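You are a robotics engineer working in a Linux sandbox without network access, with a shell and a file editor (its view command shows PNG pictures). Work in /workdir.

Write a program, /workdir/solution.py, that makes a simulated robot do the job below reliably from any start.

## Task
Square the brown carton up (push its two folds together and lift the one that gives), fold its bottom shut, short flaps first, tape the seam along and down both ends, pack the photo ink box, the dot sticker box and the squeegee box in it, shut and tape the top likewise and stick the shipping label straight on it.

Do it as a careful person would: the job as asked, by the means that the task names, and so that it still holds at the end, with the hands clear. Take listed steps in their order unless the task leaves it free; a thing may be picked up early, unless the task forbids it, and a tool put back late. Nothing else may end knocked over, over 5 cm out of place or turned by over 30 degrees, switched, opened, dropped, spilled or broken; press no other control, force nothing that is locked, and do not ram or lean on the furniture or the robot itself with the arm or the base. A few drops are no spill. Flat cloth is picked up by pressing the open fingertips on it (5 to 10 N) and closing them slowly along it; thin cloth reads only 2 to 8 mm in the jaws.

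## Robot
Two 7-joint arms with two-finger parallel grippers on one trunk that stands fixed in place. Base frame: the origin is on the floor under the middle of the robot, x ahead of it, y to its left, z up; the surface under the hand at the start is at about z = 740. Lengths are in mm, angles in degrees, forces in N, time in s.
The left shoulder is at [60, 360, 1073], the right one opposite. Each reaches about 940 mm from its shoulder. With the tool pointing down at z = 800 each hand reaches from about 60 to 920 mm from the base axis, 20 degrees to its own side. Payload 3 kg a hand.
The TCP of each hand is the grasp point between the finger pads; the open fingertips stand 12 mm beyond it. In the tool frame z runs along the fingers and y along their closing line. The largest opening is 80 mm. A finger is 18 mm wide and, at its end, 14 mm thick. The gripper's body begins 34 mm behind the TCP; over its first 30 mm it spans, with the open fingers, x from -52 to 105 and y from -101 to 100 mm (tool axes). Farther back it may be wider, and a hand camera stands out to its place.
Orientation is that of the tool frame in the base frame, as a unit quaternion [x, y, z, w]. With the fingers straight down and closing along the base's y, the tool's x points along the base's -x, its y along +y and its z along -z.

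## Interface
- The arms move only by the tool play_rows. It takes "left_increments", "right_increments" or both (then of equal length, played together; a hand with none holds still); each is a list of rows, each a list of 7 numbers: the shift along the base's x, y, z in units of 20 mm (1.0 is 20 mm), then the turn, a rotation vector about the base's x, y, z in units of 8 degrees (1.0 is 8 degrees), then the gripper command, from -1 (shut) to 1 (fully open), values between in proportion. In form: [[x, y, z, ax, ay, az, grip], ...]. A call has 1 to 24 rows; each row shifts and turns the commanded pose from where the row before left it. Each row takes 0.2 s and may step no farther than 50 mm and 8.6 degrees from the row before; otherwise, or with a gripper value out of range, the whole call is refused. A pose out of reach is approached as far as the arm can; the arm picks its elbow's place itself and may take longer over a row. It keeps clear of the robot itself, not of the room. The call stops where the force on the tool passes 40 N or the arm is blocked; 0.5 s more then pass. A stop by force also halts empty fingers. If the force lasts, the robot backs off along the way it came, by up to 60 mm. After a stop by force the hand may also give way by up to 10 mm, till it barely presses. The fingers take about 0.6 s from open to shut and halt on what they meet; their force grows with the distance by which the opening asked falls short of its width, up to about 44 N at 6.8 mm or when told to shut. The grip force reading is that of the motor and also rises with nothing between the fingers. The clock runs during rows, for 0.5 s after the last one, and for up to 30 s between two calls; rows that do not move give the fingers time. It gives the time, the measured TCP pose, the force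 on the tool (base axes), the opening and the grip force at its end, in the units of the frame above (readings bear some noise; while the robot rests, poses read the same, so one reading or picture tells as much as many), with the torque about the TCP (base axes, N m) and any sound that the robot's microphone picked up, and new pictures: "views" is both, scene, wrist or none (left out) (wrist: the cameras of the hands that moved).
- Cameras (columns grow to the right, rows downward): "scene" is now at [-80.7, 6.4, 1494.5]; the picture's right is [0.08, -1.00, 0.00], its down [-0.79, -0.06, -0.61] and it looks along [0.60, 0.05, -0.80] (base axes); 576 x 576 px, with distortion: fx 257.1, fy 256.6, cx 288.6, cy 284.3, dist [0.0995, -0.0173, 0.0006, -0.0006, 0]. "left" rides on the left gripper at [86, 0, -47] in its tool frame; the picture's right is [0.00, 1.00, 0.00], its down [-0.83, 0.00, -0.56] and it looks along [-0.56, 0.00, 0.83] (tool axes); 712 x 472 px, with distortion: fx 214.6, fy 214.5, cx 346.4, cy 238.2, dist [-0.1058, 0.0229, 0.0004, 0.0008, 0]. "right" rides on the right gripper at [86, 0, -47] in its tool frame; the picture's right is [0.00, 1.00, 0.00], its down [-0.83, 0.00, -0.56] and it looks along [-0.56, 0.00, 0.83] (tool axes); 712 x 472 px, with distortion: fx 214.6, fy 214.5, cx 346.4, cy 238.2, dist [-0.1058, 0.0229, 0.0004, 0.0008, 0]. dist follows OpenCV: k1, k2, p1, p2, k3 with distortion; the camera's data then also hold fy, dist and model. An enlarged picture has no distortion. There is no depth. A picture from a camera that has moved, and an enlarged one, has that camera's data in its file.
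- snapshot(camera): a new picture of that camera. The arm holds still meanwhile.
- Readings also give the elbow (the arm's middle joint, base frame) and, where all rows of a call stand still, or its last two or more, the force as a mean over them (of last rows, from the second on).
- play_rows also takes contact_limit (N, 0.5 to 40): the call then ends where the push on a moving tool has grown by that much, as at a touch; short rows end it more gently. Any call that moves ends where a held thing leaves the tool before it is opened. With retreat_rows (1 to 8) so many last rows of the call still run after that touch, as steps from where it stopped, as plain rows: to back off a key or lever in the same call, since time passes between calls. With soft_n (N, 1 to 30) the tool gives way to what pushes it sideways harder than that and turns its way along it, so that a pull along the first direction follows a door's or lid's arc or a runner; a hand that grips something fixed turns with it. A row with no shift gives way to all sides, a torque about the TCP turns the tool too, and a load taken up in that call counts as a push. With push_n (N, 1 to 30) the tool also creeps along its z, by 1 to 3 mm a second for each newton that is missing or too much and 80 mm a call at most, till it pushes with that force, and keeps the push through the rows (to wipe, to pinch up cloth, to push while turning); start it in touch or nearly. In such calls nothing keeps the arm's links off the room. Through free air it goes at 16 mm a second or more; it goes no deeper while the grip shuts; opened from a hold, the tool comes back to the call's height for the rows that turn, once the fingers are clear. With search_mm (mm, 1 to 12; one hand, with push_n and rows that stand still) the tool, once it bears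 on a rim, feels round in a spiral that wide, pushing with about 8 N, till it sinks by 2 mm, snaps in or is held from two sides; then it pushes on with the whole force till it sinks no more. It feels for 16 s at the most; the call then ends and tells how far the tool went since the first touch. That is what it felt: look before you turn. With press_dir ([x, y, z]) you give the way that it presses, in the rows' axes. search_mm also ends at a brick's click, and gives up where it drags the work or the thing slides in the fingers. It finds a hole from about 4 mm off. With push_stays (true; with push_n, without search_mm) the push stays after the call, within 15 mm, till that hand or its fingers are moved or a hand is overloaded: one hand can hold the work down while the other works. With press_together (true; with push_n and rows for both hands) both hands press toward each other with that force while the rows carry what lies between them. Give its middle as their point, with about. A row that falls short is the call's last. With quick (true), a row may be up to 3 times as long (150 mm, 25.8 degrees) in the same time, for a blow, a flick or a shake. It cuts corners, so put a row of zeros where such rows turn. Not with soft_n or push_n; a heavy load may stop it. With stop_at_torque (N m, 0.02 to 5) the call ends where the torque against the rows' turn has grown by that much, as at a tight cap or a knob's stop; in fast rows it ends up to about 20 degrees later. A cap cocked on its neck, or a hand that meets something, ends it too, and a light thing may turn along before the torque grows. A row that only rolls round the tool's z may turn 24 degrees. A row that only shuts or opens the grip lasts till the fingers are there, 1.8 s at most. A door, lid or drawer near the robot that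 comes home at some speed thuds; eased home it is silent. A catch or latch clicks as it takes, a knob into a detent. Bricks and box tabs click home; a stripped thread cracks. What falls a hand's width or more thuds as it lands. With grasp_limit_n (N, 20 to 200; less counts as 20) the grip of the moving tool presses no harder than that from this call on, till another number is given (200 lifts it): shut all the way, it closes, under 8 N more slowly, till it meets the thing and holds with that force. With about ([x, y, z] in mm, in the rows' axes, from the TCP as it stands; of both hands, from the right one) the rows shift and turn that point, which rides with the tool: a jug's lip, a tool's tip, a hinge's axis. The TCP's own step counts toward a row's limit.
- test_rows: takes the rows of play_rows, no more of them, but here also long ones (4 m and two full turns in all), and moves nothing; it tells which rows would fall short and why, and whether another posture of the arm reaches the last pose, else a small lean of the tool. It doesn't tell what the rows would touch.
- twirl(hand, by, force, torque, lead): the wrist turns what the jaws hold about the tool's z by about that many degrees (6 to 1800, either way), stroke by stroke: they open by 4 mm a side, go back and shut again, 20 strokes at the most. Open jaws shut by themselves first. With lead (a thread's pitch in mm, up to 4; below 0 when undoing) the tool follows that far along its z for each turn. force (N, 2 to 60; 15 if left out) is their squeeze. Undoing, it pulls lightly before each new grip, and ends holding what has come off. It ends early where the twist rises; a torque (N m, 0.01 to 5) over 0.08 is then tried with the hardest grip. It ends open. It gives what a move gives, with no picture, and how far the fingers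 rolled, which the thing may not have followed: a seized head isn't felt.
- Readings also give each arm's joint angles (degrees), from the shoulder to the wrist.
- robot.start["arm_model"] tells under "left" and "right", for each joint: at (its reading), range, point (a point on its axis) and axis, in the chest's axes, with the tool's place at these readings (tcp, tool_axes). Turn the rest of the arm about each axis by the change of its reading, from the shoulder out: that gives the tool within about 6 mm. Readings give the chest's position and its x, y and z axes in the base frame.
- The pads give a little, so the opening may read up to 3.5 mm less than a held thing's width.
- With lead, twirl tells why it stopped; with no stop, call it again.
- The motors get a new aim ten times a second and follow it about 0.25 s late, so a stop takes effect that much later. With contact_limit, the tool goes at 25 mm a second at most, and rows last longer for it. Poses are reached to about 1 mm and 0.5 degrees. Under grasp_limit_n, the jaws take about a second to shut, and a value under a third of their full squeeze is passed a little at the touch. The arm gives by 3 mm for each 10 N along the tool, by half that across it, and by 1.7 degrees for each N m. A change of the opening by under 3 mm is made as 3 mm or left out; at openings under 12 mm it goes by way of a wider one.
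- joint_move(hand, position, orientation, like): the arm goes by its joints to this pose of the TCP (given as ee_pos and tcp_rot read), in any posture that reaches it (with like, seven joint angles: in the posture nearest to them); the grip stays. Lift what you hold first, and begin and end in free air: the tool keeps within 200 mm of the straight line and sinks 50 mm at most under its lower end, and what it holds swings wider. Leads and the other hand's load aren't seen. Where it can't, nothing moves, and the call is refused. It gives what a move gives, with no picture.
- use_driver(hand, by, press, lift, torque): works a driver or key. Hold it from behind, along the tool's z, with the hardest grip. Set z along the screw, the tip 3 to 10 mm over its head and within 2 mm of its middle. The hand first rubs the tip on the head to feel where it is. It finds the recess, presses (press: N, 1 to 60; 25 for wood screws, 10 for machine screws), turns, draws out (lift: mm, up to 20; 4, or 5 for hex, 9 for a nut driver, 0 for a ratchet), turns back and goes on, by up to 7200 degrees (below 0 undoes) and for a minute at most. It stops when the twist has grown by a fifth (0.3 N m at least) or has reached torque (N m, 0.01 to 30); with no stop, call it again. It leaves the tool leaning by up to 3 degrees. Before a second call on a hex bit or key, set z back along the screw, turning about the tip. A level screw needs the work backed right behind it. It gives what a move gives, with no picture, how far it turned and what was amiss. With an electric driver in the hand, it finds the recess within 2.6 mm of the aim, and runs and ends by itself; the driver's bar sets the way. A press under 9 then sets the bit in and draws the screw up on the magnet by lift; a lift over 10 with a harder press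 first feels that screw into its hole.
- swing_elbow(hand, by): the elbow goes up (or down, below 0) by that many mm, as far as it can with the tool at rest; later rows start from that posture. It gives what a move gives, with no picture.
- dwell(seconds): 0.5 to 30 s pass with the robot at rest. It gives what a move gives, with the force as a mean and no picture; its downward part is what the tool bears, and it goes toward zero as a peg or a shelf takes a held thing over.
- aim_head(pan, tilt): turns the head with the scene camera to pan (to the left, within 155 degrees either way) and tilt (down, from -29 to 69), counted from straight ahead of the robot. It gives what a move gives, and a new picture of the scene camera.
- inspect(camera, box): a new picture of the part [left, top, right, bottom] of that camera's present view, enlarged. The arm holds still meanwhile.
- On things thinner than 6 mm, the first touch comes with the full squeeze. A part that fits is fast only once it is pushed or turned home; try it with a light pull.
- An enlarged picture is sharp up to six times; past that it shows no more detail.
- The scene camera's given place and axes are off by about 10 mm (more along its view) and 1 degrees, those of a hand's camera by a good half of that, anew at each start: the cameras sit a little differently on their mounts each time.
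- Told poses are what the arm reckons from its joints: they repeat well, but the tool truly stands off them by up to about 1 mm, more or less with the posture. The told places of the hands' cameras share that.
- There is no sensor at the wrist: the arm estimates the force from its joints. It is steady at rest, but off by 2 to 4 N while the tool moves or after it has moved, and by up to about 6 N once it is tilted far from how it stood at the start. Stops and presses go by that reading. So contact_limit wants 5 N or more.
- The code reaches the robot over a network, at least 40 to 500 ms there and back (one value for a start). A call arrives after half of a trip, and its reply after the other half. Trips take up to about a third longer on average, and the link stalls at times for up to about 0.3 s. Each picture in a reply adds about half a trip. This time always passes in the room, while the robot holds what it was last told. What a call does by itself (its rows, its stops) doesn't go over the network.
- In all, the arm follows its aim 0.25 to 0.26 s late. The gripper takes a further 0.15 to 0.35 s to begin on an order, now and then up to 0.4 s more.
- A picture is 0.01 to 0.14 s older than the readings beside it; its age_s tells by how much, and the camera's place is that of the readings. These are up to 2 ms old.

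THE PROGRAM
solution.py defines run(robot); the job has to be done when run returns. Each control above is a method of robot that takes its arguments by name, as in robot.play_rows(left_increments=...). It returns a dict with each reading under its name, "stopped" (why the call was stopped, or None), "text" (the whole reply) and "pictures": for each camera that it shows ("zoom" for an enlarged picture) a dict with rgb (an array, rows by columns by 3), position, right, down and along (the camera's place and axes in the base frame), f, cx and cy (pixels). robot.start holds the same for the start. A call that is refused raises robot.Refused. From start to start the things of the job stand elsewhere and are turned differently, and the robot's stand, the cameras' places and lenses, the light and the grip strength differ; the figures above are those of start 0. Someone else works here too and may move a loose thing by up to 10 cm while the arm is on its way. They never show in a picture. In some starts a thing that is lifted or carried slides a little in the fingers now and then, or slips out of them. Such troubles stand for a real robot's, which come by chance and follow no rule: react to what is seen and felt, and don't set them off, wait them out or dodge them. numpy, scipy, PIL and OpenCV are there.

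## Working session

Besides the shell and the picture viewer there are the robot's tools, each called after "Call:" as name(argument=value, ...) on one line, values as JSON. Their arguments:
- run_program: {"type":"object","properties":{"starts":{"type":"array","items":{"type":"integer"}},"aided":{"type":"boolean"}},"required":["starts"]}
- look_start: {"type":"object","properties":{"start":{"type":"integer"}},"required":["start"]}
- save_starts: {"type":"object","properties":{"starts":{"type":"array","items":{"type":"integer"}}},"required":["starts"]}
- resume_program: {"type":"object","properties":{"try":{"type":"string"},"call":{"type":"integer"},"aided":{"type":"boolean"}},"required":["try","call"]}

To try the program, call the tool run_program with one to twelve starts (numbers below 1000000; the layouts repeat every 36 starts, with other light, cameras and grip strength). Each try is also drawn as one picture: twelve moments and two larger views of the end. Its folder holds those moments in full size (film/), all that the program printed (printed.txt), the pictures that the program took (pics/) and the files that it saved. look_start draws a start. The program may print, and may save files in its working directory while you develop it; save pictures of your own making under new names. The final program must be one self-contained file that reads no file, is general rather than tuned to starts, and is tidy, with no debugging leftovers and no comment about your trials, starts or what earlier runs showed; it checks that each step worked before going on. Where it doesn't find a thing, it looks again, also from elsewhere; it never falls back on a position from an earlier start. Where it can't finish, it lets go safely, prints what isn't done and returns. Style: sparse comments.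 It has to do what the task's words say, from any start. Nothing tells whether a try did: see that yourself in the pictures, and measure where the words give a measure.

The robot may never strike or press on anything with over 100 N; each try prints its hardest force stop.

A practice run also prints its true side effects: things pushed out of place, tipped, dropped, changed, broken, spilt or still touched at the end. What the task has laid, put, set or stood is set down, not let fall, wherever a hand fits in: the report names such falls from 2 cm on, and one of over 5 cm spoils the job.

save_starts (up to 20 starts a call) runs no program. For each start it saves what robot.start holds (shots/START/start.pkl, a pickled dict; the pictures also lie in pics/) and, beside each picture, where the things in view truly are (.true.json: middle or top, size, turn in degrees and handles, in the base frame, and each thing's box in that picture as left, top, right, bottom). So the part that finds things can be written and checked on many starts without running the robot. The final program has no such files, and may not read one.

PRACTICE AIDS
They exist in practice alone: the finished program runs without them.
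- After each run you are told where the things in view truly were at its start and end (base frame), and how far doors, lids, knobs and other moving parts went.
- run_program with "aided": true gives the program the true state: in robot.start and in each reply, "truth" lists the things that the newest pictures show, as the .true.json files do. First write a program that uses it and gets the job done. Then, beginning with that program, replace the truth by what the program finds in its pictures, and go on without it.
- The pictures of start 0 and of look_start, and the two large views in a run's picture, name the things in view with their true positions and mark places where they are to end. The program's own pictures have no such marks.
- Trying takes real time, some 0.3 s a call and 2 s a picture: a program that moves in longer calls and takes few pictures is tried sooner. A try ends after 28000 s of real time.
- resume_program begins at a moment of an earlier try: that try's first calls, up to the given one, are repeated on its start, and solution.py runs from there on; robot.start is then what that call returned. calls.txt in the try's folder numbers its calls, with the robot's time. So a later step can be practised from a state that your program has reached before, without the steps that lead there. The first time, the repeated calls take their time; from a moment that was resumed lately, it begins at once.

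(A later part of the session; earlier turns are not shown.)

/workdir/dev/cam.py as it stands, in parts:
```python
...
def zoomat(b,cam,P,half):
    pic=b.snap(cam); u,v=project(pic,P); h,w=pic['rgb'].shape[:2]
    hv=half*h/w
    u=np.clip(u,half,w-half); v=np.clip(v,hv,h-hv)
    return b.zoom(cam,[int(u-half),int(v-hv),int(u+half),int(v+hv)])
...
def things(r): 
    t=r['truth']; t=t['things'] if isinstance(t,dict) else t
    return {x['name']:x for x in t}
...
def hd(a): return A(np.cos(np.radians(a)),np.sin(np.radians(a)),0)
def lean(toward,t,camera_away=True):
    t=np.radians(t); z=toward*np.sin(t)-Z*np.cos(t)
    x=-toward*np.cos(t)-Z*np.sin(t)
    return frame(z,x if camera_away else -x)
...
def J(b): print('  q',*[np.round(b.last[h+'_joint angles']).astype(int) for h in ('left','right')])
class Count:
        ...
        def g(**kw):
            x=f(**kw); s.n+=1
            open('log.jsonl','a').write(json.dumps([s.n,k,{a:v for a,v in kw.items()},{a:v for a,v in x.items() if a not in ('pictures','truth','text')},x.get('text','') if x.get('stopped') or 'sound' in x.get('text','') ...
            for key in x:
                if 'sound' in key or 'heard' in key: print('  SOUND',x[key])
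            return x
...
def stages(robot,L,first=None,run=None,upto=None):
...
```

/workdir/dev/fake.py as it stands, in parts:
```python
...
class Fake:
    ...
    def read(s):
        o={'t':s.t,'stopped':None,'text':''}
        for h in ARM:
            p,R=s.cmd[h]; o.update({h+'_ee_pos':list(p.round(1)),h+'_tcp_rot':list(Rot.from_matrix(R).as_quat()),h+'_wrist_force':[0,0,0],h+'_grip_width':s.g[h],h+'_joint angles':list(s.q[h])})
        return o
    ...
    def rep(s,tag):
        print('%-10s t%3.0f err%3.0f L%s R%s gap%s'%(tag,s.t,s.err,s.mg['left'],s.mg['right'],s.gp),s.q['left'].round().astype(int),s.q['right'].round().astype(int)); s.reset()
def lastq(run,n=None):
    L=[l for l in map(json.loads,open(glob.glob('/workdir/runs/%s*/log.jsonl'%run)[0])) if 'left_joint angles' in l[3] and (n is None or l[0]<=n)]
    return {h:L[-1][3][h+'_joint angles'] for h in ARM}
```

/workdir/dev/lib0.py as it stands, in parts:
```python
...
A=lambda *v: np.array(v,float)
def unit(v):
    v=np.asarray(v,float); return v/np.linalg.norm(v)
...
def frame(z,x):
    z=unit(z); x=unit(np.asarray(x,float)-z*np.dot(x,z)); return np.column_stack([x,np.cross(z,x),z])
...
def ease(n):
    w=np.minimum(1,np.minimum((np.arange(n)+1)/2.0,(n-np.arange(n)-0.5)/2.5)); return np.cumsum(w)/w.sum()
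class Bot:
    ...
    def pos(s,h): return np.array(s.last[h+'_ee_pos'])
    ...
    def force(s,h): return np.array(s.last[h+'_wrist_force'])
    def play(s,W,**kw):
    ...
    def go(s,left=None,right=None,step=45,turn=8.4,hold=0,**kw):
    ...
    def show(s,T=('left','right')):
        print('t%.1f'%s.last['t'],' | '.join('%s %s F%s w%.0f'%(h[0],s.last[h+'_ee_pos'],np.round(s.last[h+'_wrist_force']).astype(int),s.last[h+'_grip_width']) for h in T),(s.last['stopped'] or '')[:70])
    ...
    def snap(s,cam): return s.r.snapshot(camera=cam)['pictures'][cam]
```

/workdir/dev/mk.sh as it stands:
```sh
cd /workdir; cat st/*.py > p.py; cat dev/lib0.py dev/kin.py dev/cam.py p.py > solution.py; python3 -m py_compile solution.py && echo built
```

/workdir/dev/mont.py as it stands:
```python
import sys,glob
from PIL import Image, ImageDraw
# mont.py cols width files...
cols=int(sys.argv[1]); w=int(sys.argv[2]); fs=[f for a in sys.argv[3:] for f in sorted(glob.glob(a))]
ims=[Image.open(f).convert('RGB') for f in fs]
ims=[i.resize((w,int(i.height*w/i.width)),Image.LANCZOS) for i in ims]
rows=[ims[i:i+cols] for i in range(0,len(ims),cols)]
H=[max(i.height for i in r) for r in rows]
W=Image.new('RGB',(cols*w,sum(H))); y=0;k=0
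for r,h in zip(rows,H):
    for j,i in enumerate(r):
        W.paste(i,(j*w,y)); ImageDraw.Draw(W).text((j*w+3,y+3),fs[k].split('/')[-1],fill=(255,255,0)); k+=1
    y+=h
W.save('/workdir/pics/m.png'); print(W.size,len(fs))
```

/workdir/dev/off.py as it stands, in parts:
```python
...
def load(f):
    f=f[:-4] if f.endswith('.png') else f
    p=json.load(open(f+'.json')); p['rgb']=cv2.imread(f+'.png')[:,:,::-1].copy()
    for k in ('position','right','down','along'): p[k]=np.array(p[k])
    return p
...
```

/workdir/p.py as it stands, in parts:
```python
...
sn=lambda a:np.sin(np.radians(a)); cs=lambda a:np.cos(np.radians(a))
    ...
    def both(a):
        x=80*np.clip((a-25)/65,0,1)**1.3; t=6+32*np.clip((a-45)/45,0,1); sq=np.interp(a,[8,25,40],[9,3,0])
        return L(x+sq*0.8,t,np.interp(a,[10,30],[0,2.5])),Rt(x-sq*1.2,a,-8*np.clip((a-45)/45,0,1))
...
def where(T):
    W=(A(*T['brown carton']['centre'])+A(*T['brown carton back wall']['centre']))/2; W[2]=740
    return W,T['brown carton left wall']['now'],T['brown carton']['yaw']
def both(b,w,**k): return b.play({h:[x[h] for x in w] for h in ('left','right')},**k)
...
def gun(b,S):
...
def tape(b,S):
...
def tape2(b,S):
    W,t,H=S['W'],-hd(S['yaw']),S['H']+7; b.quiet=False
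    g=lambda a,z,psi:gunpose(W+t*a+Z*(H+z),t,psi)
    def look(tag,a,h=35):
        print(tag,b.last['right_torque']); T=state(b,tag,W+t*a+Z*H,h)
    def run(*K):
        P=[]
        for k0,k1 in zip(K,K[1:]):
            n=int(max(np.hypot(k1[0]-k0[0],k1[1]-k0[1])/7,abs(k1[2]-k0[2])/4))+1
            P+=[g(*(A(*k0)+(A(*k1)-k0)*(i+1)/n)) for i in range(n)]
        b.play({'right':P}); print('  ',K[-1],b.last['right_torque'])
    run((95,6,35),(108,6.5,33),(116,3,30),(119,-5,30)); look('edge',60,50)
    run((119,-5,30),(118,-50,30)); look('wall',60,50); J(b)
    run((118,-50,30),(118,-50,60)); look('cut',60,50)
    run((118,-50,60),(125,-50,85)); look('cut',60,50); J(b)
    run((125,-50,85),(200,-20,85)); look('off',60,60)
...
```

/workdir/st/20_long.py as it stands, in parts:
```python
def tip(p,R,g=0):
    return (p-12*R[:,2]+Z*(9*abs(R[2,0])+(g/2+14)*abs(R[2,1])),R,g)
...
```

View /workdir/pics/m.png

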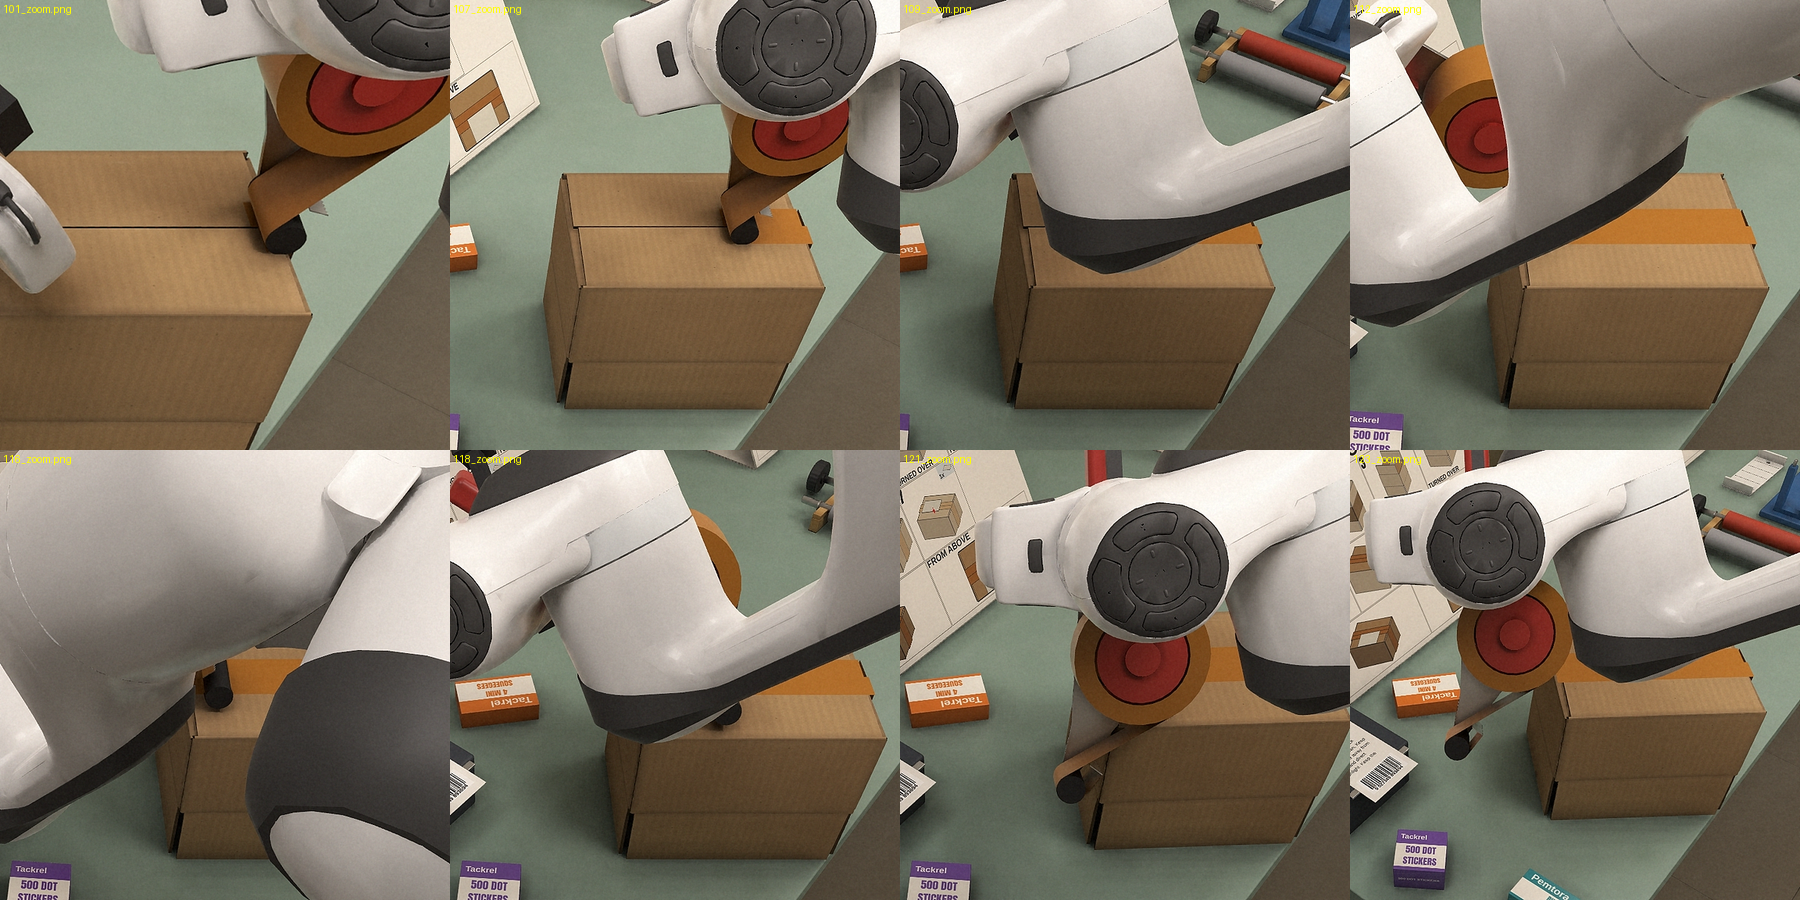

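```bash
cd /workdir; python3 - <<'E'
s=open('st/40_tape.py').read()
a=s.index("    run((95,6,35),(108")
s=s[:a]+'''    def side(tag):
        print(tag,b.last['right_torque']); state(b,tag); zoomat(b,'left',W+t*108+Z*(H-30),110)
    b.go(left=(W+t*300+np.cross(t,Z)*130+Z*(H-20),frame(-t-0.45*np.cross(t,Z)+0.3*Z,Z),30)); J(b)
    side('top')
    run((95,6,35),(110,9,33),(126,9,30)); side('edge')
    run((126,9,30),(126,0,30),(123,-10,30)); side('edge')
    run((123,-10,30),(121,-50,30)); side('wall'); J(b)
    run((121,-50,30),(121,-50,55)); side('cut')
    run((121,-50,55),(125,-50,85)); side('cut'); J(b)
    run((125,-50,85),(150,50,85)); side('off')
'''
open('st/40_tape.py','w').write(s)
E
cat > st/99_run.py <<'E'
def run(robot):
    stages(robot,[drag,opening,stand,grab,square,short,long,gun,tape,tape2],first='tape',run='032_start1')
E
sh dev/mk.sh
cat > /tmp/a.py <<'E'
exec(open('/workdir/dev/fake.py').read()); exec(open('/workdir/p.py').read())
state=lambda *a:0; J=lambda b:b.r.rep(''); Bot.show=lambda *a:None; zoomat=lambda *a:0; things=lambda r:{}
r0=Fake.read; Fake.read=lambda s:dict(r0(s),right_torque=None,left_grip_force=None)
S=pickle.load(open('/workdir/runs/032_start1/tape.pkl','rb'))
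f=Fake(lastq('032',83)); b=Bot(f); tape2(b,S)
E
python3 /tmp/a.py | grep err
```

```text
built
           t  5 err 11 L(5, 2) R(26, 3) gap(75, 'hand', 'cam', 2.0) [  4  94  36  27  60 104  68] [ -93  -10  137  125  -81   65 -111]
           t 11 err  0 L(5, 2) R(28, 3) gap(34, 'l4', 'l7', 10.2) [  4  94  36  27  60 104  68] [ -85  -30  129  119  -71   56 -110]
           t 16 err  0 L(5, 2) R(27, 4) gap(70, 'l4', 'l7', 11.4) [  4  94  36  27  60 104  68] [ -89   36  116  146 -113   54  -76]
```

```bash
cd /workdir; python3 - <<'E'
s=open('st/40_tape.py').read()
a=s.index("    def side(tag)")
s=s[:a]+'''    def side(tag): print(tag,b.last['right_torque']); state(b,tag,W+t*90+Z*(H-20),40)
    run((95,6,35),(110,9,33),(126,9,30))
    run((126,9,30),(126,0,30),(123,-10,30)); side('edge')
    run((123,-10,30),(121,-50,30)); side('wall'); J(b)
    run((121,-50,30),(121,-50,55)); side('cut')
    run((121,-50,55),(125,-50,85)); side('cut'); J(b)
    b.go(right=g(150,70,85)); b.go(right=g(-200,70,95)); side('off')
    b.go(left=(W+t*220+Z*(H+30),lean(-t,20),30)); J(b); b.snap('left')
'''
open('st/40_tape.py','w').write(s)
E
sh dev/mk.sh
```

```text
built
```

Call:
resume_program(try="032_start1", call=83, aided=true)

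```text
start 1: the program ran to its end; ended at 181 s after 14 calls; force stops 0; side effects: order gun is still touched; picture: runs/033_start1/film.png
truly, at the start (base frame, mm): brown carton middle [562.0, -244.0, 742.0], turned -45.0 degrees; photo ink box middle [346.0, -192.0, 761.0], turned -134.0 degrees; brown carton inside top [531.0, -275.0, 818.0], turned -45.0 degrees; dot sticker box middle [436.0, -50.0, 759.0], turned -100.0 degrees; squeegee box middle [716.0, -85.0, 752.0], turned 94.0 degrees; shipping label middle [548.0, 11.0, 815.0], turned -45.0 degrees; label feeder middle [566.0, 29.0, 777.0], turned -45.0 degrees; brown carton back bottom flap middle [605.0, -413.0, 751.0], turned to 0.0 degrees (shut 90.0, open 0.0); brown carton front bottom flap middle [499.0, -307.0, 742.0], turned to 0.0 degrees (shut 90.0, open 0.0); brown carton left bottom flap middle [481.0, -283.0, 748.0], turned to 0.0 degrees (shut 90.0, open 0.0); brown carton left top flap middle [601.0, -163.0, 748.0], turned to 0.0 degrees (shut 90.0, open 0.0); brown carton back wall middle [668.0, -350.0, 751.0], turned to 178.0 degrees (shut 90.0, open 0.0); brown carton front top flap middle [625.0, -181.0, 742.0], turned to 0.0 degrees (shut 90.0, open 0.0); light switch rocker middle [872.0, 165.0, 1193.0], turned to 7.0 degrees (shut -7.0, open 7.0); brown carton left wall middle [541.0, -223.0, 748.0], turned to 2.0 degrees (shut 90.0, open 0.0); carton leaflet middle [915.0, -40.0, 873.0], turned -45.0 degrees
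truly, at the end (base frame, mm): brown carton middle [469.0, -338.0, 866.0], turned -97.0 degrees; photo ink box middle [346.0, -192.0, 761.0], turned -134.0 degrees; brown carton inside top [545.0, -347.0, 911.0], turned -97.0 degrees; dot sticker box middle [436.0, -50.0, 759.0], turned -100.0 degrees; squeegee box middle [716.0, -85.0, 752.0], turned 94.0 degrees; shipping label middle [548.0, 11.0, 815.0], turned -45.0 degrees; red tape gun middle [521.0, -564.0, 1123.0], turned 75.0 degrees; brown carton left wall middle [558.0, -238.0, 866.0], turned to 91.6 degrees (shut 90.0, open 0.0); brown carton left bottom flap middle [555.0, -276.0, 913.0], turned to 90.0 degrees (shut 90.0, open 0.0); label feeder middle [566.0, 29.0, 777.0], turned -45.0 degrees; brown carton left top flap middle [558.0, -238.0, 782.0], turned to -0.9 degrees (shut 90.0, open 0.0); brown carton back bottom flap middle [584.0, -347.0, 917.0], turned to 90.2 degrees (shut 90.0, open 0.0); brown carton front bottom flap middle [507.0, -342.0, 917.0], turned to 90.3 degrees (shut 90.0, open 0.0); brown carton back wall middle [622.0, -351.0, 866.0], turned to 88.4 degrees (shut 90.0, open 0.0); brown carton back top flap middle [621.0, -351.0, 778.0], turned to 1.1 degrees (shut 90.0, open 0.0); brown carton front top flap middle [470.0, -338.0, 778.0], turned to 1.0 degrees (shut 90.0, open 0.0)
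truly, parts that move: brown carton back bottom flap turns from 90 (shut) to 0 (open) degrees: 0 at the start, 0 to 90.3 on the way, 90.2 at the end; brown carton front bottom flap turns from 90 (shut) to 0 (open) degrees: 0 at the start, 0 to 90.3 on the way, 90.3 at the end; brown carton left bottom flap turns from 90 (shut) to 0 (open) degrees: 0 at the start, 0 to 90 on the way, 90 at the end; brown carton left top flap turns from 90 (shut) to 0 (open) degrees: 0 at the start, -1 to 0 on the way, -0.9 at the end; brown carton back wall turns from 90 (shut) to 0 (open) degrees: 178 at the start, 88.4 to 178 on the way, 88.4 at the end; brown carton front top flap turns from 90 (shut) to 0 (open) degrees: 0 at the start, -0.2 to 1 on the way, 1 at the end; light switch rocker turns from -7 (shut) to 7 (open) degrees: 7 at the start, 7 to 7 on the way, 7 at the end; brown carton left wall turns from 90 (shut) to 0 (open) degrees: 2 at the start, 2 to 91.6 on the way, 91.6 at the end
t161.7 r [575.6, -21.2, 1057.4] F[-1 -1 -4] w22 
   (126, 9, 30) [0.1, -0.3, 0.21]
t163.3 r [575.3, -24.1, 1038.5] F[-1  1 -4] w22 
   (123, -10, 30) [0.3, -0.25, 0.17]
edge [0.3, -0.25, 0.17]
edge [472.0, -297.0, 866.0] -96.0 90 kbf90 kw88 fbf90 lbf90 ltf-1 lw92 rbf90
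t165.8 r [575.4, -25.5, 998.2] F[-2  0 -4] w22 
   (121, -50, 30) [0.34, -0.22, 0.26]
wall [0.34, -0.22, 0.26]
wall [472.0, -299.0, 866.0] -96.0 90 kbf90 kw88 fbf90 lbf90 ltf-1 lw92 rbf90
  q [-108   58  120  149  -36   49  -27] [ -94  -25  139  119  -76   61 -109]
t168.5 r [567.7, -94.2, 1051.7] F[-1  0 -4] w22 
   (121, -50, 55) [0.31, -0.34, 0.07]
cut [0.31, -0.34, 0.07]
cut [472.0, -302.0, 866.0] -96.0 90 kbf90 kw88 fbf90 lbf90 ltf-1 lw92 rbf90
  SOUND snap
t171.3 r [558.0, -192.8, 1072.1] F[-1  2 -2] w22 
   (125, -50, 85) [0.02, -0.02, -0.03]
cut [0.02, -0.02, -0.03]
cut [469.0, -338.0, 866.0] -97.0 90 kbf90 kw88 fbf90 lbf90 ltf-1 lw92 rbf90 rw92
  q [-108   58  120  149  -36   49  -27] [-103   25  127  146 -109   43  -72]
t173.5 r [560.7, -168.5, 1192.0] F[ 0  0 -4] w22 
t176.5 r [520.7, -552.1, 1186.1] F[ 0  0 -4] w22 
off [-0.02, -0.14, -0.07]
off [469.0, -338.0, 866.0] -97.0 90 kbf90 kw88 fbf90 lbf90 rbf90 rw92
t180.1 l [572.3, -83.0, 948.2] F[ 2  2 -1] w30 
  q [-18  49  65 104 -38  45 -37] [-134   72  114  146  -91   32 -139]
== tape2 call 97 real 99
```

```bash
cd /workdir; python3 dev/mont.py 3 560 $(ls runs/033*/pics/*zoom.png | tail -5) $(ls runs/033*/pics/*left.png | tail -1)
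```

```text
(1680, 1120) 6
```

View /workdir/pics/m.png

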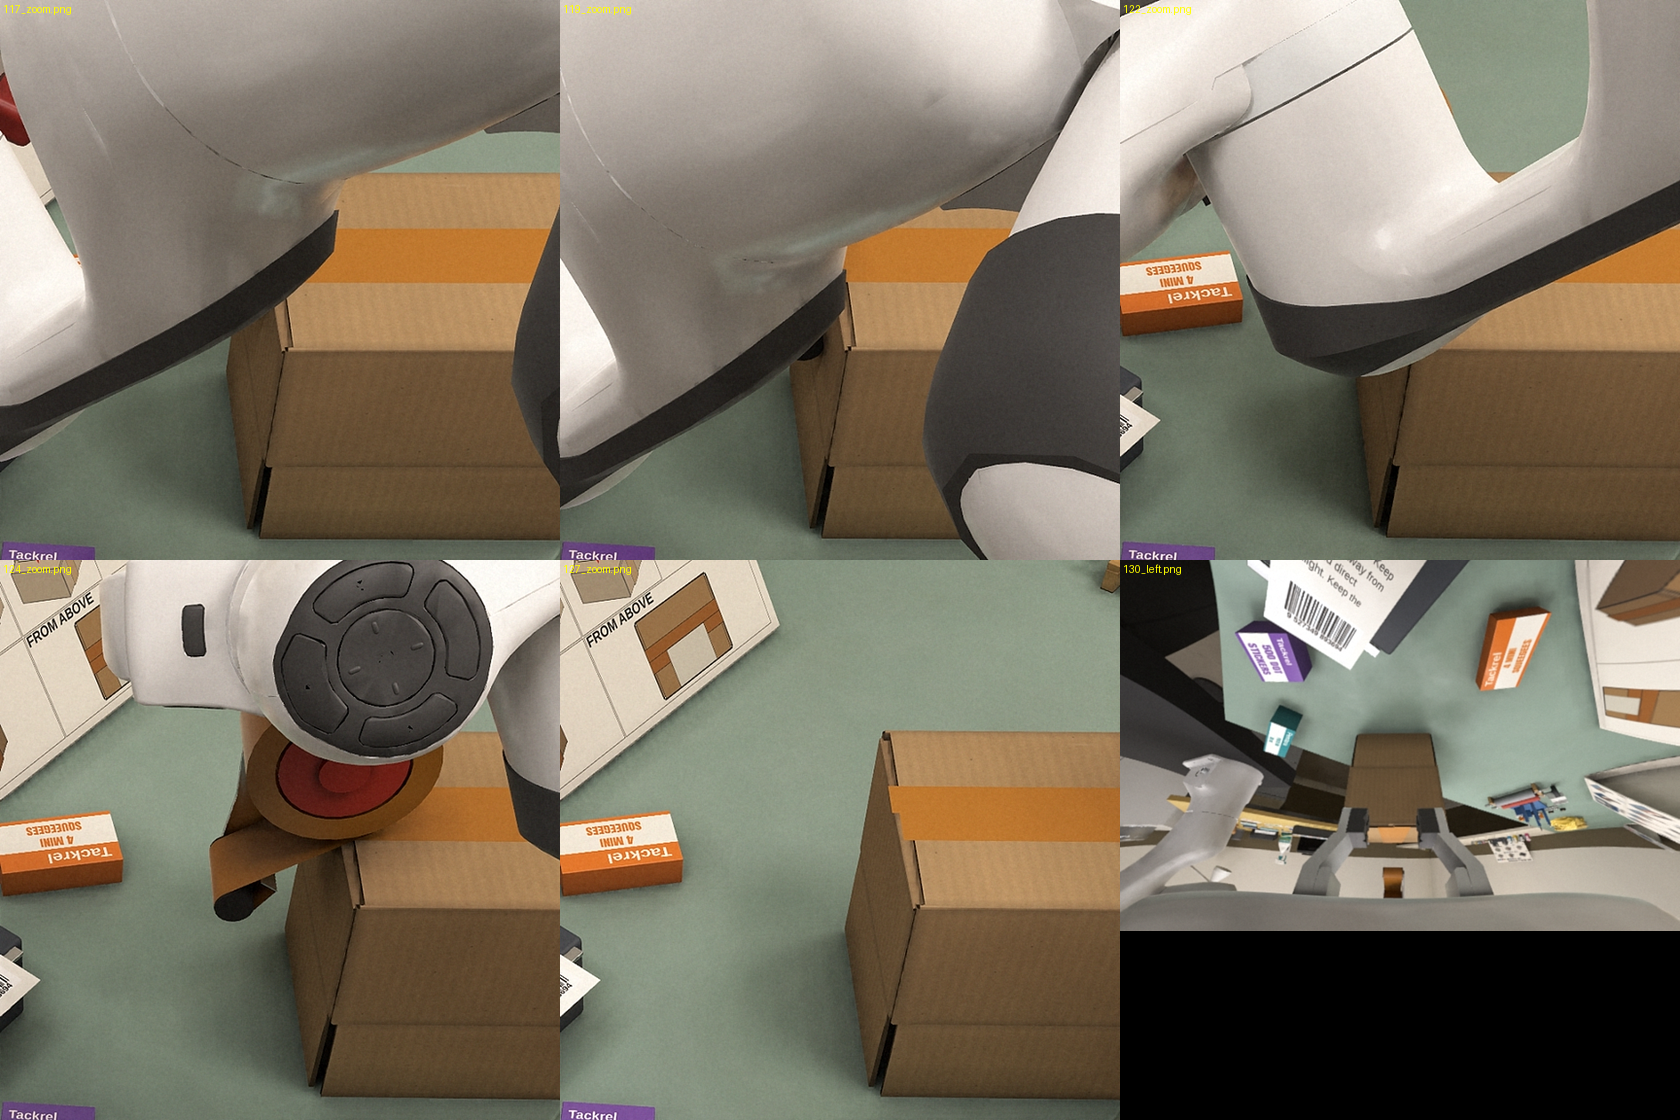

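```bash
cd /workdir
python3 - <<'E'
s=open('st/40_tape.py').read()
a=s.index("    def side(tag)")
s=s[:a]+'''    def side(tag): print(tag,b.last['right_torque']); state(b,tag,W+t*90+Z*(H-20),40)
    run((95,6,35),(95,10,85))
    run((95,10,85),(110,10,90),(140,12,95))
    for k0,k1 in [((140,12,95),(140,0,95)),((140,0,95),(140,-10,95)),((140,-10,95),(140,-20,95)),((140,-20,95),(140,-30,95)),((140,-30,95),(135,-38,95))]:
        run(k0,k1)
    side('cut'); J(b)
    b.go(right=g(150,70,95)); b.go(right=g(-220,70,105)); side('off')
def spin(b,S):
    H=S['H']+7; b.quiet=False
    for i in range(4):
        W,a,yaw=where(state(b,'spin',S['W']+Z*H,50))
        head=np.degrees(np.arctan2(W[1]-360,W[0]-60))
        P=lambda d,z:tip(W+Z*(H+z),lean(hd(head+d),33),80)
        b.go(left=P(24,20)); J(b)
        b.go(left=P(24,-3),step=8)
        b.go(left=P(-24,-3),turn=5); J(b)
        b.go(left=P(-24,20))
    S['W'],S['a'],S['yaw']=where(state(b,'spin',S['W']+Z*H,50))
'''
open('st/40_tape.py','w').write(s)
E
cat > st/99_run.py <<'E'
def run(robot):
    stages(robot,[drag,opening,stand,grab,square,short,long,gun,tape,tape2,spin],first='tape',run='032_start1')
E
sh dev/mk.sh
```

```text
built
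```

Call:
resume_program(try="032_start1", call=83, aided=true)

```text
start 1: the program crashed; ended at 178 s after 12 calls; force stops 0; side effects: order gun is still touched; picture: runs/034_start1/film.png
truly, at the start (base frame, mm): brown carton middle [562.0, -244.0, 742.0], turned -45.0 degrees; photo ink box middle [346.0, -192.0, 761.0], turned -134.0 degrees; brown carton inside top [531.0, -275.0, 818.0], turned -45.0 degrees; dot sticker box middle [436.0, -50.0, 759.0], turned -100.0 degrees; squeegee box middle [716.0, -85.0, 752.0], turned 94.0 degrees; shipping label middle [548.0, 11.0, 815.0], turned -45.0 degrees; label feeder middle [566.0, 29.0, 777.0], turned -45.0 degrees; brown carton back bottom flap middle [605.0, -413.0, 751.0], turned to 0.0 degrees (shut 90.0, open 0.0); brown carton front bottom flap middle [499.0, -307.0, 742.0], turned to 0.0 degrees (shut 90.0, open 0.0); brown carton left bottom flap middle [481.0, -283.0, 748.0], turned to 0.0 degrees (shut 90.0, open 0.0); brown carton left top flap middle [601.0, -163.0, 748.0], turned to 0.0 degrees (shut 90.0, open 0.0); brown carton back wall middle [668.0, -350.0, 751.0], turned to 178.0 degrees (shut 90.0, open 0.0); brown carton front top flap middle [625.0, -181.0, 742.0], turned to 0.0 degrees (shut 90.0, open 0.0); light switch rocker middle [872.0, 165.0, 1193.0], turned to 7.0 degrees (shut -7.0, open 7.0); brown carton left wall middle [541.0, -223.0, 748.0], turned to 2.0 degrees (shut 90.0, open 0.0); carton leaflet middle [915.0, -40.0, 873.0], turned -45.0 degrees
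truly, at the end (base frame, mm): brown carton middle [472.0, -300.0, 866.0], turned -96.0 degrees; photo ink box middle [346.0, -192.0, 761.0], turned -134.0 degrees; brown carton inside top [548.0, -308.0, 911.0], turned -96.0 degrees; dot sticker box middle [436.0, -50.0, 759.0], turned -100.0 degrees; squeegee box middle [716.0, -85.0, 752.0], turned 94.0 degrees; shipping label middle [548.0, 11.0, 815.0], turned -45.0 degrees; red tape gun middle [516.0, -605.0, 1111.0], turned 82.0 degrees; door lever middle [609.0, 483.0, 1021.0], turned to -0.0 degrees (shut 0.0, open 40.0); brown carton right bottom flap middle [540.0, -374.0, 913.0], turned to 90.0 degrees (shut 90.0, open 0.0); brown carton right wall middle [537.0, -413.0, 866.0], turned to 91.6 degrees (shut 90.0, open 0.0); brown carton front bottom flap middle [510.0, -304.0, 917.0], turned to 90.3 degrees (shut 90.0, open 0.0); label feeder middle [566.0, 29.0, 777.0], turned -45.0 degrees; brown carton back bottom flap middle [587.0, -308.0, 917.0], turned to 90.3 degrees (shut 90.0, open 0.0); light switch rocker middle [872.0, 165.0, 1193.0], turned to 7.0 degrees (shut -7.0, open 7.0); brown carton right top flap middle [537.0, -413.0, 782.0], turned to -0.0 degrees (shut 90.0, open 0.0); brown carton back wall middle [625.0, -312.0, 866.0], turned to 88.4 degrees (shut 90.0, open 0.0)
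truly, parts that move: brown carton back bottom flap turns from 90 (shut) to 0 (open) degrees: 0 at the start, 0 to 90.3 on the way, 90.3 at the end; brown carton front bottom flap turns from 90 (shut) to 0 (open) degrees: 0 at the start, 0 to 90.3 on the way, 90.3 at the end; brown carton left bottom flap turns from 90 (shut) to 0 (open) degrees: 0 at the start, 0 to 90 on the way, 90 at the end; brown carton left top flap turns from 90 (shut) to 0 (open) degrees: 0 at the start, -1 to 0 on the way, -0.9 at the end; brown carton back wall turns from 90 (shut) to 0 (open) degrees: 178 at the start, 88.4 to 178 on the way, 88.4 at the end; brown carton front top flap turns from 90 (shut) to 0 (open) degrees: 0 at the start, 0 to 1.1 on the way, 1.1 at the end; light switch rocker turns from -7 (shut) to 7 (open) degrees: 7 at the start, 7 to 7 on the way, 7 at the end; brown carton left wall turns from 90 (shut) to 0 (open) degrees: 2 at the start, 2 to 91.6 on the way, 91.6 at the end
  SOUND rip, rip
t163.0 r [553.7, -222.7, 1136.0] F[0 0 9] w22 
   (95, 10, 85) [-0.04, -0.14, -0.09]
t165.4 r [555.7, -213.4, 1128.4] F[-1  1 -4] w22 
   (140, 12, 95) [-0.01, -0.3, -0.19]
t166.6 r [555.2, -213.6, 1116.5] F[ 0  0 -4] w22 
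   (140, 0, 95) [-0.09, -0.03, 0.07]
t167.8 r [555.4, -213.3, 1106.8] F[-1  0 -2] w22 
   (140, -10, 95) [-0.11, -0.16, 0.2]
  SOUND snap
t169.0 r [555.5, -213.6, 1096.6] F[-1  0 -3] w22 
   (140, -20, 95) [-0.14, -0.25, 0.21]
t170.2 r [555.6, -212.8, 1089.1] F[0 2 4] w22 
   (140, -30, 95) [0.35, -0.28, 0.18]
t171.3 r [554.2, -216.8, 1084.8] F[ 0  4 14] w23 
   (135, -38, 95) [0.85, -0.21, 0.15]
cut [0.85, -0.21, 0.15]
cut [472.0, -300.0, 866.0] -96.0 90 kbf90 fbf90 ftf1 lbf90 ltf-1 lw92
  q [-108   58  120  149  -36   49  -27] [-102   36  121  148 -117   41  -66]
t173.6 r [556.9, -203.7, 1185.9] F[ 0  0 -4] w22 
t176.6 r [514.3, -605.1, 1174.5] F[ 0  0 -4] w22 
off [-0.11, -0.04, -0.06]
off [472.0, -300.0, 866.0] -96.0 90 kbf90 kw88 fbf90
== tape2 call 94 real 23
spin [472.0, -300.0, 866.0] -96.0 90 kbf90 kw88 fbf90 rbf90 rtf-0 rw92
Traceback (most recent call last):
  File "solution.py", line 376, in run
    stages(robot,[drag,opening,stand,grab,square,short,long,gun,tape,tape2,spin],first='tape',run='032_start1')
    ~~~~~~^^^^^^^^^^^^^^^^^^^^^^^^^^^^^^^^^^^^^^^^^^^^^^^^^^^^^^^^^^^^^^^^^^^^^^^^^^^^^^^^^^^^^^^^^^^^^^^^^^^^^
  File "solution.py", line 178, in stages
    if f(b,S) is False: break
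       ~^^^^^
  File "solution.py", line 367, in spin
    W,a,yaw=where(state(b,'spin',S['W']+Z*H,50))
            ~~~~~^^^^^^^^^^^^^^^^^^^^^^^^^^^^^^^
  File "solution.py", line 261, in where
    return W,T['brown carton left wall']['now'],T['brown carton']['yaw']
             ~^^^^^^^^^^^^^^^^^^^^^^^^^^
KeyError: 'brown carton left wall'
```

```bash
cd /workdir; sed -i "s/return W,T\['brown carton left wall'\]\['now'\],/return W,180-T['brown carton back wall']['now'],/" st/10_erect.py; sed -i "s/first='tape',run='032_start1'/first='tape2',run='034_start1'/" st/99_run.py; sh dev/mk.sh
```

```text
built
```

Call:
resume_program(try="034_start1", call=94, aided=true)

```text
start 1: the program ran to its end; ended at 217 s after 21 calls; force stops 0; side effects: order gun is still touched; picture: runs/035_start1/film.png
truly, at the start (base frame, mm): brown carton middle [562.0, -244.0, 742.0], turned -45.0 degrees; photo ink box middle [346.0, -192.0, 761.0], turned -134.0 degrees; brown carton inside top [531.0, -275.0, 818.0], turned -45.0 degrees; dot sticker box middle [436.0, -50.0, 759.0], turned -100.0 degrees; squeegee box middle [716.0, -85.0, 752.0], turned 94.0 degrees; shipping label middle [548.0, 11.0, 815.0], turned -45.0 degrees; label feeder middle [566.0, 29.0, 777.0], turned -45.0 degrees; brown carton back bottom flap middle [605.0, -413.0, 751.0], turned to 0.0 degrees (shut 90.0, open 0.0); brown carton front bottom flap middle [499.0, -307.0, 742.0], turned to 0.0 degrees (shut 90.0, open 0.0); brown carton left bottom flap middle [481.0, -283.0, 748.0], turned to 0.0 degrees (shut 90.0, open 0.0); brown carton left top flap middle [601.0, -163.0, 748.0], turned to 0.0 degrees (shut 90.0, open 0.0); brown carton back wall middle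 [668.0, -350.0, 751.0], turned to 178.0 degrees (shut 90.0, open 0.0); brown carton front top flap middle [625.0, -181.0, 742.0], turned to 0.0 degrees (shut 90.0, open 0.0); light switch rocker middle [872.0, 165.0, 1193.0], turned to 7.0 degrees (shut -7.0, open 7.0); brown carton left wall middle [541.0, -223.0, 748.0], turned to 2.0 degrees (shut 90.0, open 0.0); carton leaflet middle [915.0, -40.0, 873.0], turned -45.0 degrees
truly, at the end (base frame, mm): brown carton middle [477.0, -239.0, 866.0], turned -126.0 degrees; photo ink box middle [346.0, -192.0, 761.0], turned -134.0 degrees; brown carton inside top [539.0, -284.0, 911.0], turned -126.0 degrees; dot sticker box middle [436.0, -50.0, 759.0], turned -100.0 degrees; squeegee box middle [716.0, -85.0, 752.0], turned 94.0 degrees; shipping label middle [548.0, 11.0, 815.0], turned -45.0 degrees; brown carton front bottom flap middle [508.0, -262.0, 917.0], turned to 90.3 degrees (shut 90.0, open 0.0); brown carton back bottom flap middle [573.0, -304.0, 917.0], turned to 90.2 degrees (shut 90.0, open 0.0); brown carton left bottom flap middle [581.0, -228.0, 913.0], turned to 90.0 degrees (shut 90.0, open 0.0); brown carton right bottom flap middle [499.0, -338.0, 913.0], turned to 90.0 degrees (shut 90.0, open 0.0); red tape gun middle [516.0, -606.0, 1110.0], turned 83.0 degrees; brown carton back wall middle [604.0, -326.0, 866.0], turned to 88.4 degrees (shut 90.0, open 0.0); brown carton left wall middle [603.0, -196.0, 866.0], turned to 91.6 degrees (shut 90.0, open 0.0); brown carton right wall middle [478.0, -369.0, 866.0], turned to 91.6 degrees (shut 90.0, open 0.0); brown carton front top flap middle [477.0, -240.0, 778.0], turned to 1.0 degrees (shut 90.0, open 0.0); brown carton left top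 flap middle [603.0, -196.0, 782.0], turned to -0.9 degrees (shut 90.0, open 0.0)
truly, parts that move: brown carton back bottom flap turns from 90 (shut) to 0 (open) degrees: 0 at the start, 0 to 90.3 on the way, 90.2 at the end; brown carton front bottom flap turns from 90 (shut) to 0 (open) degrees: 0 at the start, 0 to 90.3 on the way, 90.3 at the end; brown carton left bottom flap turns from 90 (shut) to 0 (open) degrees: 0 at the start, 0 to 90 on the way, 90 at the end; brown carton left top flap turns from 90 (shut) to 0 (open) degrees: 0 at the start, -1 to 0 on the way, -0.9 at the end; brown carton back wall turns from 90 (shut) to 0 (open) degrees: 178 at the start, 88.4 to 178 on the way, 88.4 at the end; brown carton front top flap turns from 90 (shut) to 0 (open) degrees: 0 at the start, 0 to 1.1 on the way, 1 at the end; light switch rocker turns from -7 (shut) to 7 (open) degrees: 7 at the start, 7 to 7 on the way, 7 at the end; brown carton left wall turns from 90 (shut) to 0 (open) degrees: 2 at the start, 2 to 91.6 on the way, 91.6 at the end
spin [472.0, -300.0, 866.0] -96.0 90 kbf90 kw88 fbf90 rbf90 rtf-0 rw92
t181.9 l [540.8, -302.3, 953.0] F[-2  4 -3] w80 
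  q [ 34  49  29  77 -58  38  60] [-135   77  108  143  -81   30 -148]
t183.7 l [542.0, -301.8, 933.7] F[0 4 5] w80 
t186.9 l [545.7, -299.6, 933.8] F[0 0 6] w80 
  q [ 15  62  52  78 -47  31  -6] [-135   77  108  143  -81   30 -148]
t188.3 l [545.7, -298.9, 952.8] F[ 0  1 -2] w80 
spin [472.0, -281.0, 866.0] -105.0 90 kbf90 kw88 fbf90 ftf1 lbf90 ltf-1 lw92 rbf90 rw92
t191.1 l [539.0, -295.9, 952.9] F[-1  2 -1] w80 
  q [ 34  47  28  80 -57  36  60] [-135   77  108  143  -81   30 -148]
t192.9 l [539.9, -295.3, 933.6] F[-2  3  6] w80 
t196.1 l [543.5, -292.9, 933.8] F[-1  1  6] w80 
  q [ 14  61  52  81 -48  30  -5] [-135   77  108  143  -81   30 -148]
t197.5 l [543.2, -293.0, 953.0] F[1 0 0] w80 
spin [474.0, -262.0, 866.0] -115.0 90 kbf90 kw88 fbf90 ftf1 lbf90 lw92 rbf90 rtf-0 rw92
t200.4 l [537.1, -289.5, 952.8] F[-1  0 -1] w80 
  q [ 33  46  28  82 -58  36  61] [-135   77  108  143  -81   30 -148]
t202.2 l [537.3, -289.4, 933.4] F[-1  5  5] w80 
t205.4 l [540.6, -287.0, 933.7] F[-2 -1  6] w80 
  q [ 13  60  53  82 -49  30  -4] [-135   77  108  143  -81   30 -148]
t206.8 l [540.5, -286.7, 953.0] F[-1  2 -1] w80 
spin [475.0, -250.0, 866.0] -121.0 90 kbf90 kw88 fbf90 ftf1 lbf90 lw92 rbf90 rtf-0 rw92
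t209.6 l [534.1, -283.9, 952.3] F[-1  2 -2] w80 
  q [ 32  45  29  83 -59  36  63] [-135   77  108  143  -81   30 -148]
t211.4 l [535.1, -283.6, 933.3] F[-1  2  5] w80 
t214.6 l [538.1, -280.9, 933.8] F[0 2 7] w80 
  q [ 11  60  53  84 -50  29  -2] [-135   77  108  143  -81   30 -148]
t216.0 l [538.6, -280.1, 952.2] F[ 0  2 -1] w80 
spin [477.0, -239.0, 866.0] -126.0 90 kbf90 kw88 fbf90 ftf1 lbf90 ltf-1 lw92 rbf90 rw92
== spin call 115 real 75
```

```bash
cd /workdir
cat > st/30_gun.py <<'E'
def gunpose(P,s,psi,gx=35,lam=30):
    x=-cs(psi)*s-sn(psi)*Z; y=-sn(psi)*s+cs(psi)*Z; z=np.cross(x,y)
    return P-(235-gx)*x+33*y, frame(-z*cs(lam)+x*sn(lam),-x),0
def gun(b,S):
    G=S['O']+A(622,-399,29)+hd(50)*35; R=lean(hd(50),30); b.quiet=True
    b.go(right=(G+Z*200-hd(50)*40,R,60))
    b.go(right=(G+Z*40,R,60))
    b.go(right=(G,R,60),step=15)
    b.go(right=(G,R,0),hold=2)
    b.go(right=(G+Z*300-hd(50)*100,R,0))
    W,t,H=S['W'],-hd(S['yaw']),S['H']+7
    b.go(right=gunpose(W-t*190+Z*(H-20),t,105)); J(b)
def park(b,S):
    G=S['O']+A(622,-399,29)+hd(50)*35; R=lean(hd(50),30); b.quiet=True
    b.go(right=(G+Z*300-hd(50)*100,R,0)); J(b)
    b.go(right=(G+Z*40,R,0)); b.quiet=False
    b.go(right=(G+Z*1.5,R,0),step=8)
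    b.go(right=(None,None,60),hold=2); b.quiet=True
    b.go(right=(G+Z*220-hd(50)*60,R,60)); print(things(b.r.snapshot(camera='scene')).get('red tape gun'))
E
python3 - <<'E'
s=open('st/40_tape.py').read()
s='''def tape(b,S):
    W,t,H=S['W'],-hd(S['yaw']),S['H']+7; b.quiet=True
    g=lambda a,z,psi:gunpose(W+t*a+Z*(H+z),t,psi)
    def run(*K):
        P=[]
        for k0,k1 in zip(K,K[1:]):
            n=int(max(np.hypot(k1[0]-k0[0],k1[1]-k0[1])/8,abs(k1[2]-k0[2])/4))+1
            P+=[g(*(A(*k0)+(A(*k1)-k0)*(i+1)/n)) for i in range(n)]
        b.play({'right':P}); print('  ',K[-1],b.force('right').round(),b.last['right_torque'],b.last['right_grip_width'])
    b.go(left=(b.cmd['left'][0]-Z*4,),step=2)
    b.go(right=g(-135,-46,105))
    b.go(right=g(-122,-46,105),step=4)
    b.go(right=g(-112,-46,105),step=3)
    run((-112,-46,105),(-112,-3,98),(-114,4,88),(-112,9,78),(-105,10,75),(-95,10,75),(-40,10,80))
    b.go(left=(b.pos('left')+Z*40+t*60,)); b.go(left=(W+t*330+A(-80,0,H+120),))
    run((-40,10,80),(95,10.5,85),(110,10.5,90),(140,12,95))
    run((140,12,95),(140,-23,95))
    b.go(right=g(140,70,95)); b.go(right=g(-220,70,105))
    S['W'],S['a'],S['yaw']=where(state(b,'taped',W+Z*H,50)); S['yaw']=(S['yaw']+180)%180-180
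def reach(R,g,d,depth):
    C=A(*[(x,y*(g/2+14+11*k),12-46*k) for x in(-9,9) for y in(-1,1) for k in np.linspace(0,1,12)])@R.T
    return (C[C[:,2]<=C[:,2].min()+depth]@d).max()
def turn(b,S):
    W,H,y=S['W'],S['H']+7,S['yaw']; b.quiet=True
    R={'left':lean(unit((W-A(60,360,0))*A(1,1,0)),30),'right':lean(hd(140),8)}
    def pose(y,end,gap,z):
        t=-hd(y); w=np.cross(t,Z); o={}
        for h,k in (('left',1),('right',-1)):
            c,d=(k*(-t*108.5-w*60),k*t) if end else (k*(t*88-w*78.5),k*w)
            p=W+c-d*(gap+reach(R[h],0,d,22)); low=reach(R[h],0,-Z,99)
            o[h]=(p+Z*(H+z+low),R[h],0)
        return o
    total=(y+90)+180
    for end,by in ((0,80),(1,total-80)):
        b.go(**pose(y,end,12,30)); J(b)
        b.go(**pose(y,end,12,-22),step=25)
        both(b,[pose(y,end,g,-22) for g in (8,4)]+[pose(y-by*k,end,0,-22) for k in ease(int(by/7)+3)]); b.show(); J(b)
        y-=by
        b.go(**pose(y,end,8,-22)); b.go(**pose(y,end,8,30))
        state(b,'turn',W+Z*H,50)
    b.go(left=(W+A(-60,230,H+120),),right=(W+A(30,-200,H+150),))
    S['W'],S['a'],S['yaw']=where(state(b,'turned',W+Z*H,50)); S['yaw']=(S['yaw']+180)%180-180
def hold(b,S):
    W,s,H=S['W'],hd(S['yaw']),S['H']+3.5; RL=lean(hd(S['yaw']+25),30)
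    b.go(left=tip(W-s*85+Z*(H+25),RL,30))
    b.go(left=tip(W-s*85+Z*(H-1),RL,30),step=10)
def gun2(b,S): hold(b,S); gun(b,S)
def tape2(b,S): tape(b,S)
def park2(b,S):
    park(b,S); W,t,H=S['W'],-hd(S['yaw']),S['H']+7
    b.go(left=(W+t*200+Z*(H+30),lean(-t,20),60),right=(W-t*200+Z*(H+30),lean(t,20),60)); J(b); b.snap('left'); b.snap('right')
'''
open('st/40_tape.py','w').write(s)
E
cat > st/99_run.py <<'E'
def run(robot):
    stages(robot,[drag,opening,stand,grab,square,short,long,gun,tape,park,turn,gun2,tape2,park2],first='gun',run='031_start1')
E
sh dev/mk.sh
cat > /tmp/a.py <<'E'
exec(open('/workdir/dev/fake.py').read()); exec(open('/workdir/p.py').read())
state=lambda *a:0; J=lambda b:0; Bot.show=lambda *a:None; zoomat=lambda *a:0; things=lambda r:{}; where=lambda T:(S['W'],90,-92)
r0=Fake.read; Fake.read=lambda s:dict(r0(s),right_torque=None,left_grip_force=None); Fake.snapshot=lambda s,camera:{'pictures':{camera:0}}
S=pickle.load(open('/workdir/runs/031_start1/gun.pkl','rb'))
f=Fake(lastq('031',66)); b=Bot(f)
for st in (tape,park,turn,gun2,tape2,park2): st(b,S); f.rep(st.__name__)
E
python3 /tmp/a.py | grep err
```

```text
built
tape       t 27 err  0 L(35, 4) R(18, 2) gap(73, 'l7', 'hand', 11.0) [-66  26 100 139 -24  21 -16] [-133   80  108  142  -84   33 -147]
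park       t 40 err  0 L(35, 4) R(17, 2) gap(379, 'hand', 'l2', 34.6) [-66  26 100 139 -24  21 -16] [-57  59  57  71 -21  58 -63]
turn       t 64 err  0 L(36, 4) R(29, 4) gap(91, 'hand', 'hand', 47.6) [-28   9  72 131 -11  17  -2] [ -95   27   88  113  -23   75 -138]
gun2       t 84 err  0 L(51, 6) R(21, 2) gap(227, 'block', 'hand', 65.4) [ 12  45  41  98 -37  21   2] [-133   42   95  151  -46  -10 -173]
tape2      t111 err174 L(31, 4) R(1, 1) gap(112, 'hand', 'l6', 105.6) [-72  25 107 142 -20  21 -19] [-142   47  113  146  -19    6 -192]
park2      t126 err  0 L(31, 4) R(20, 7) gap(337, 'block', 'block', 125.2) [ -9  40  55 106 -25  39 -38] [ -70    9   49  130   16   52 -120]
```

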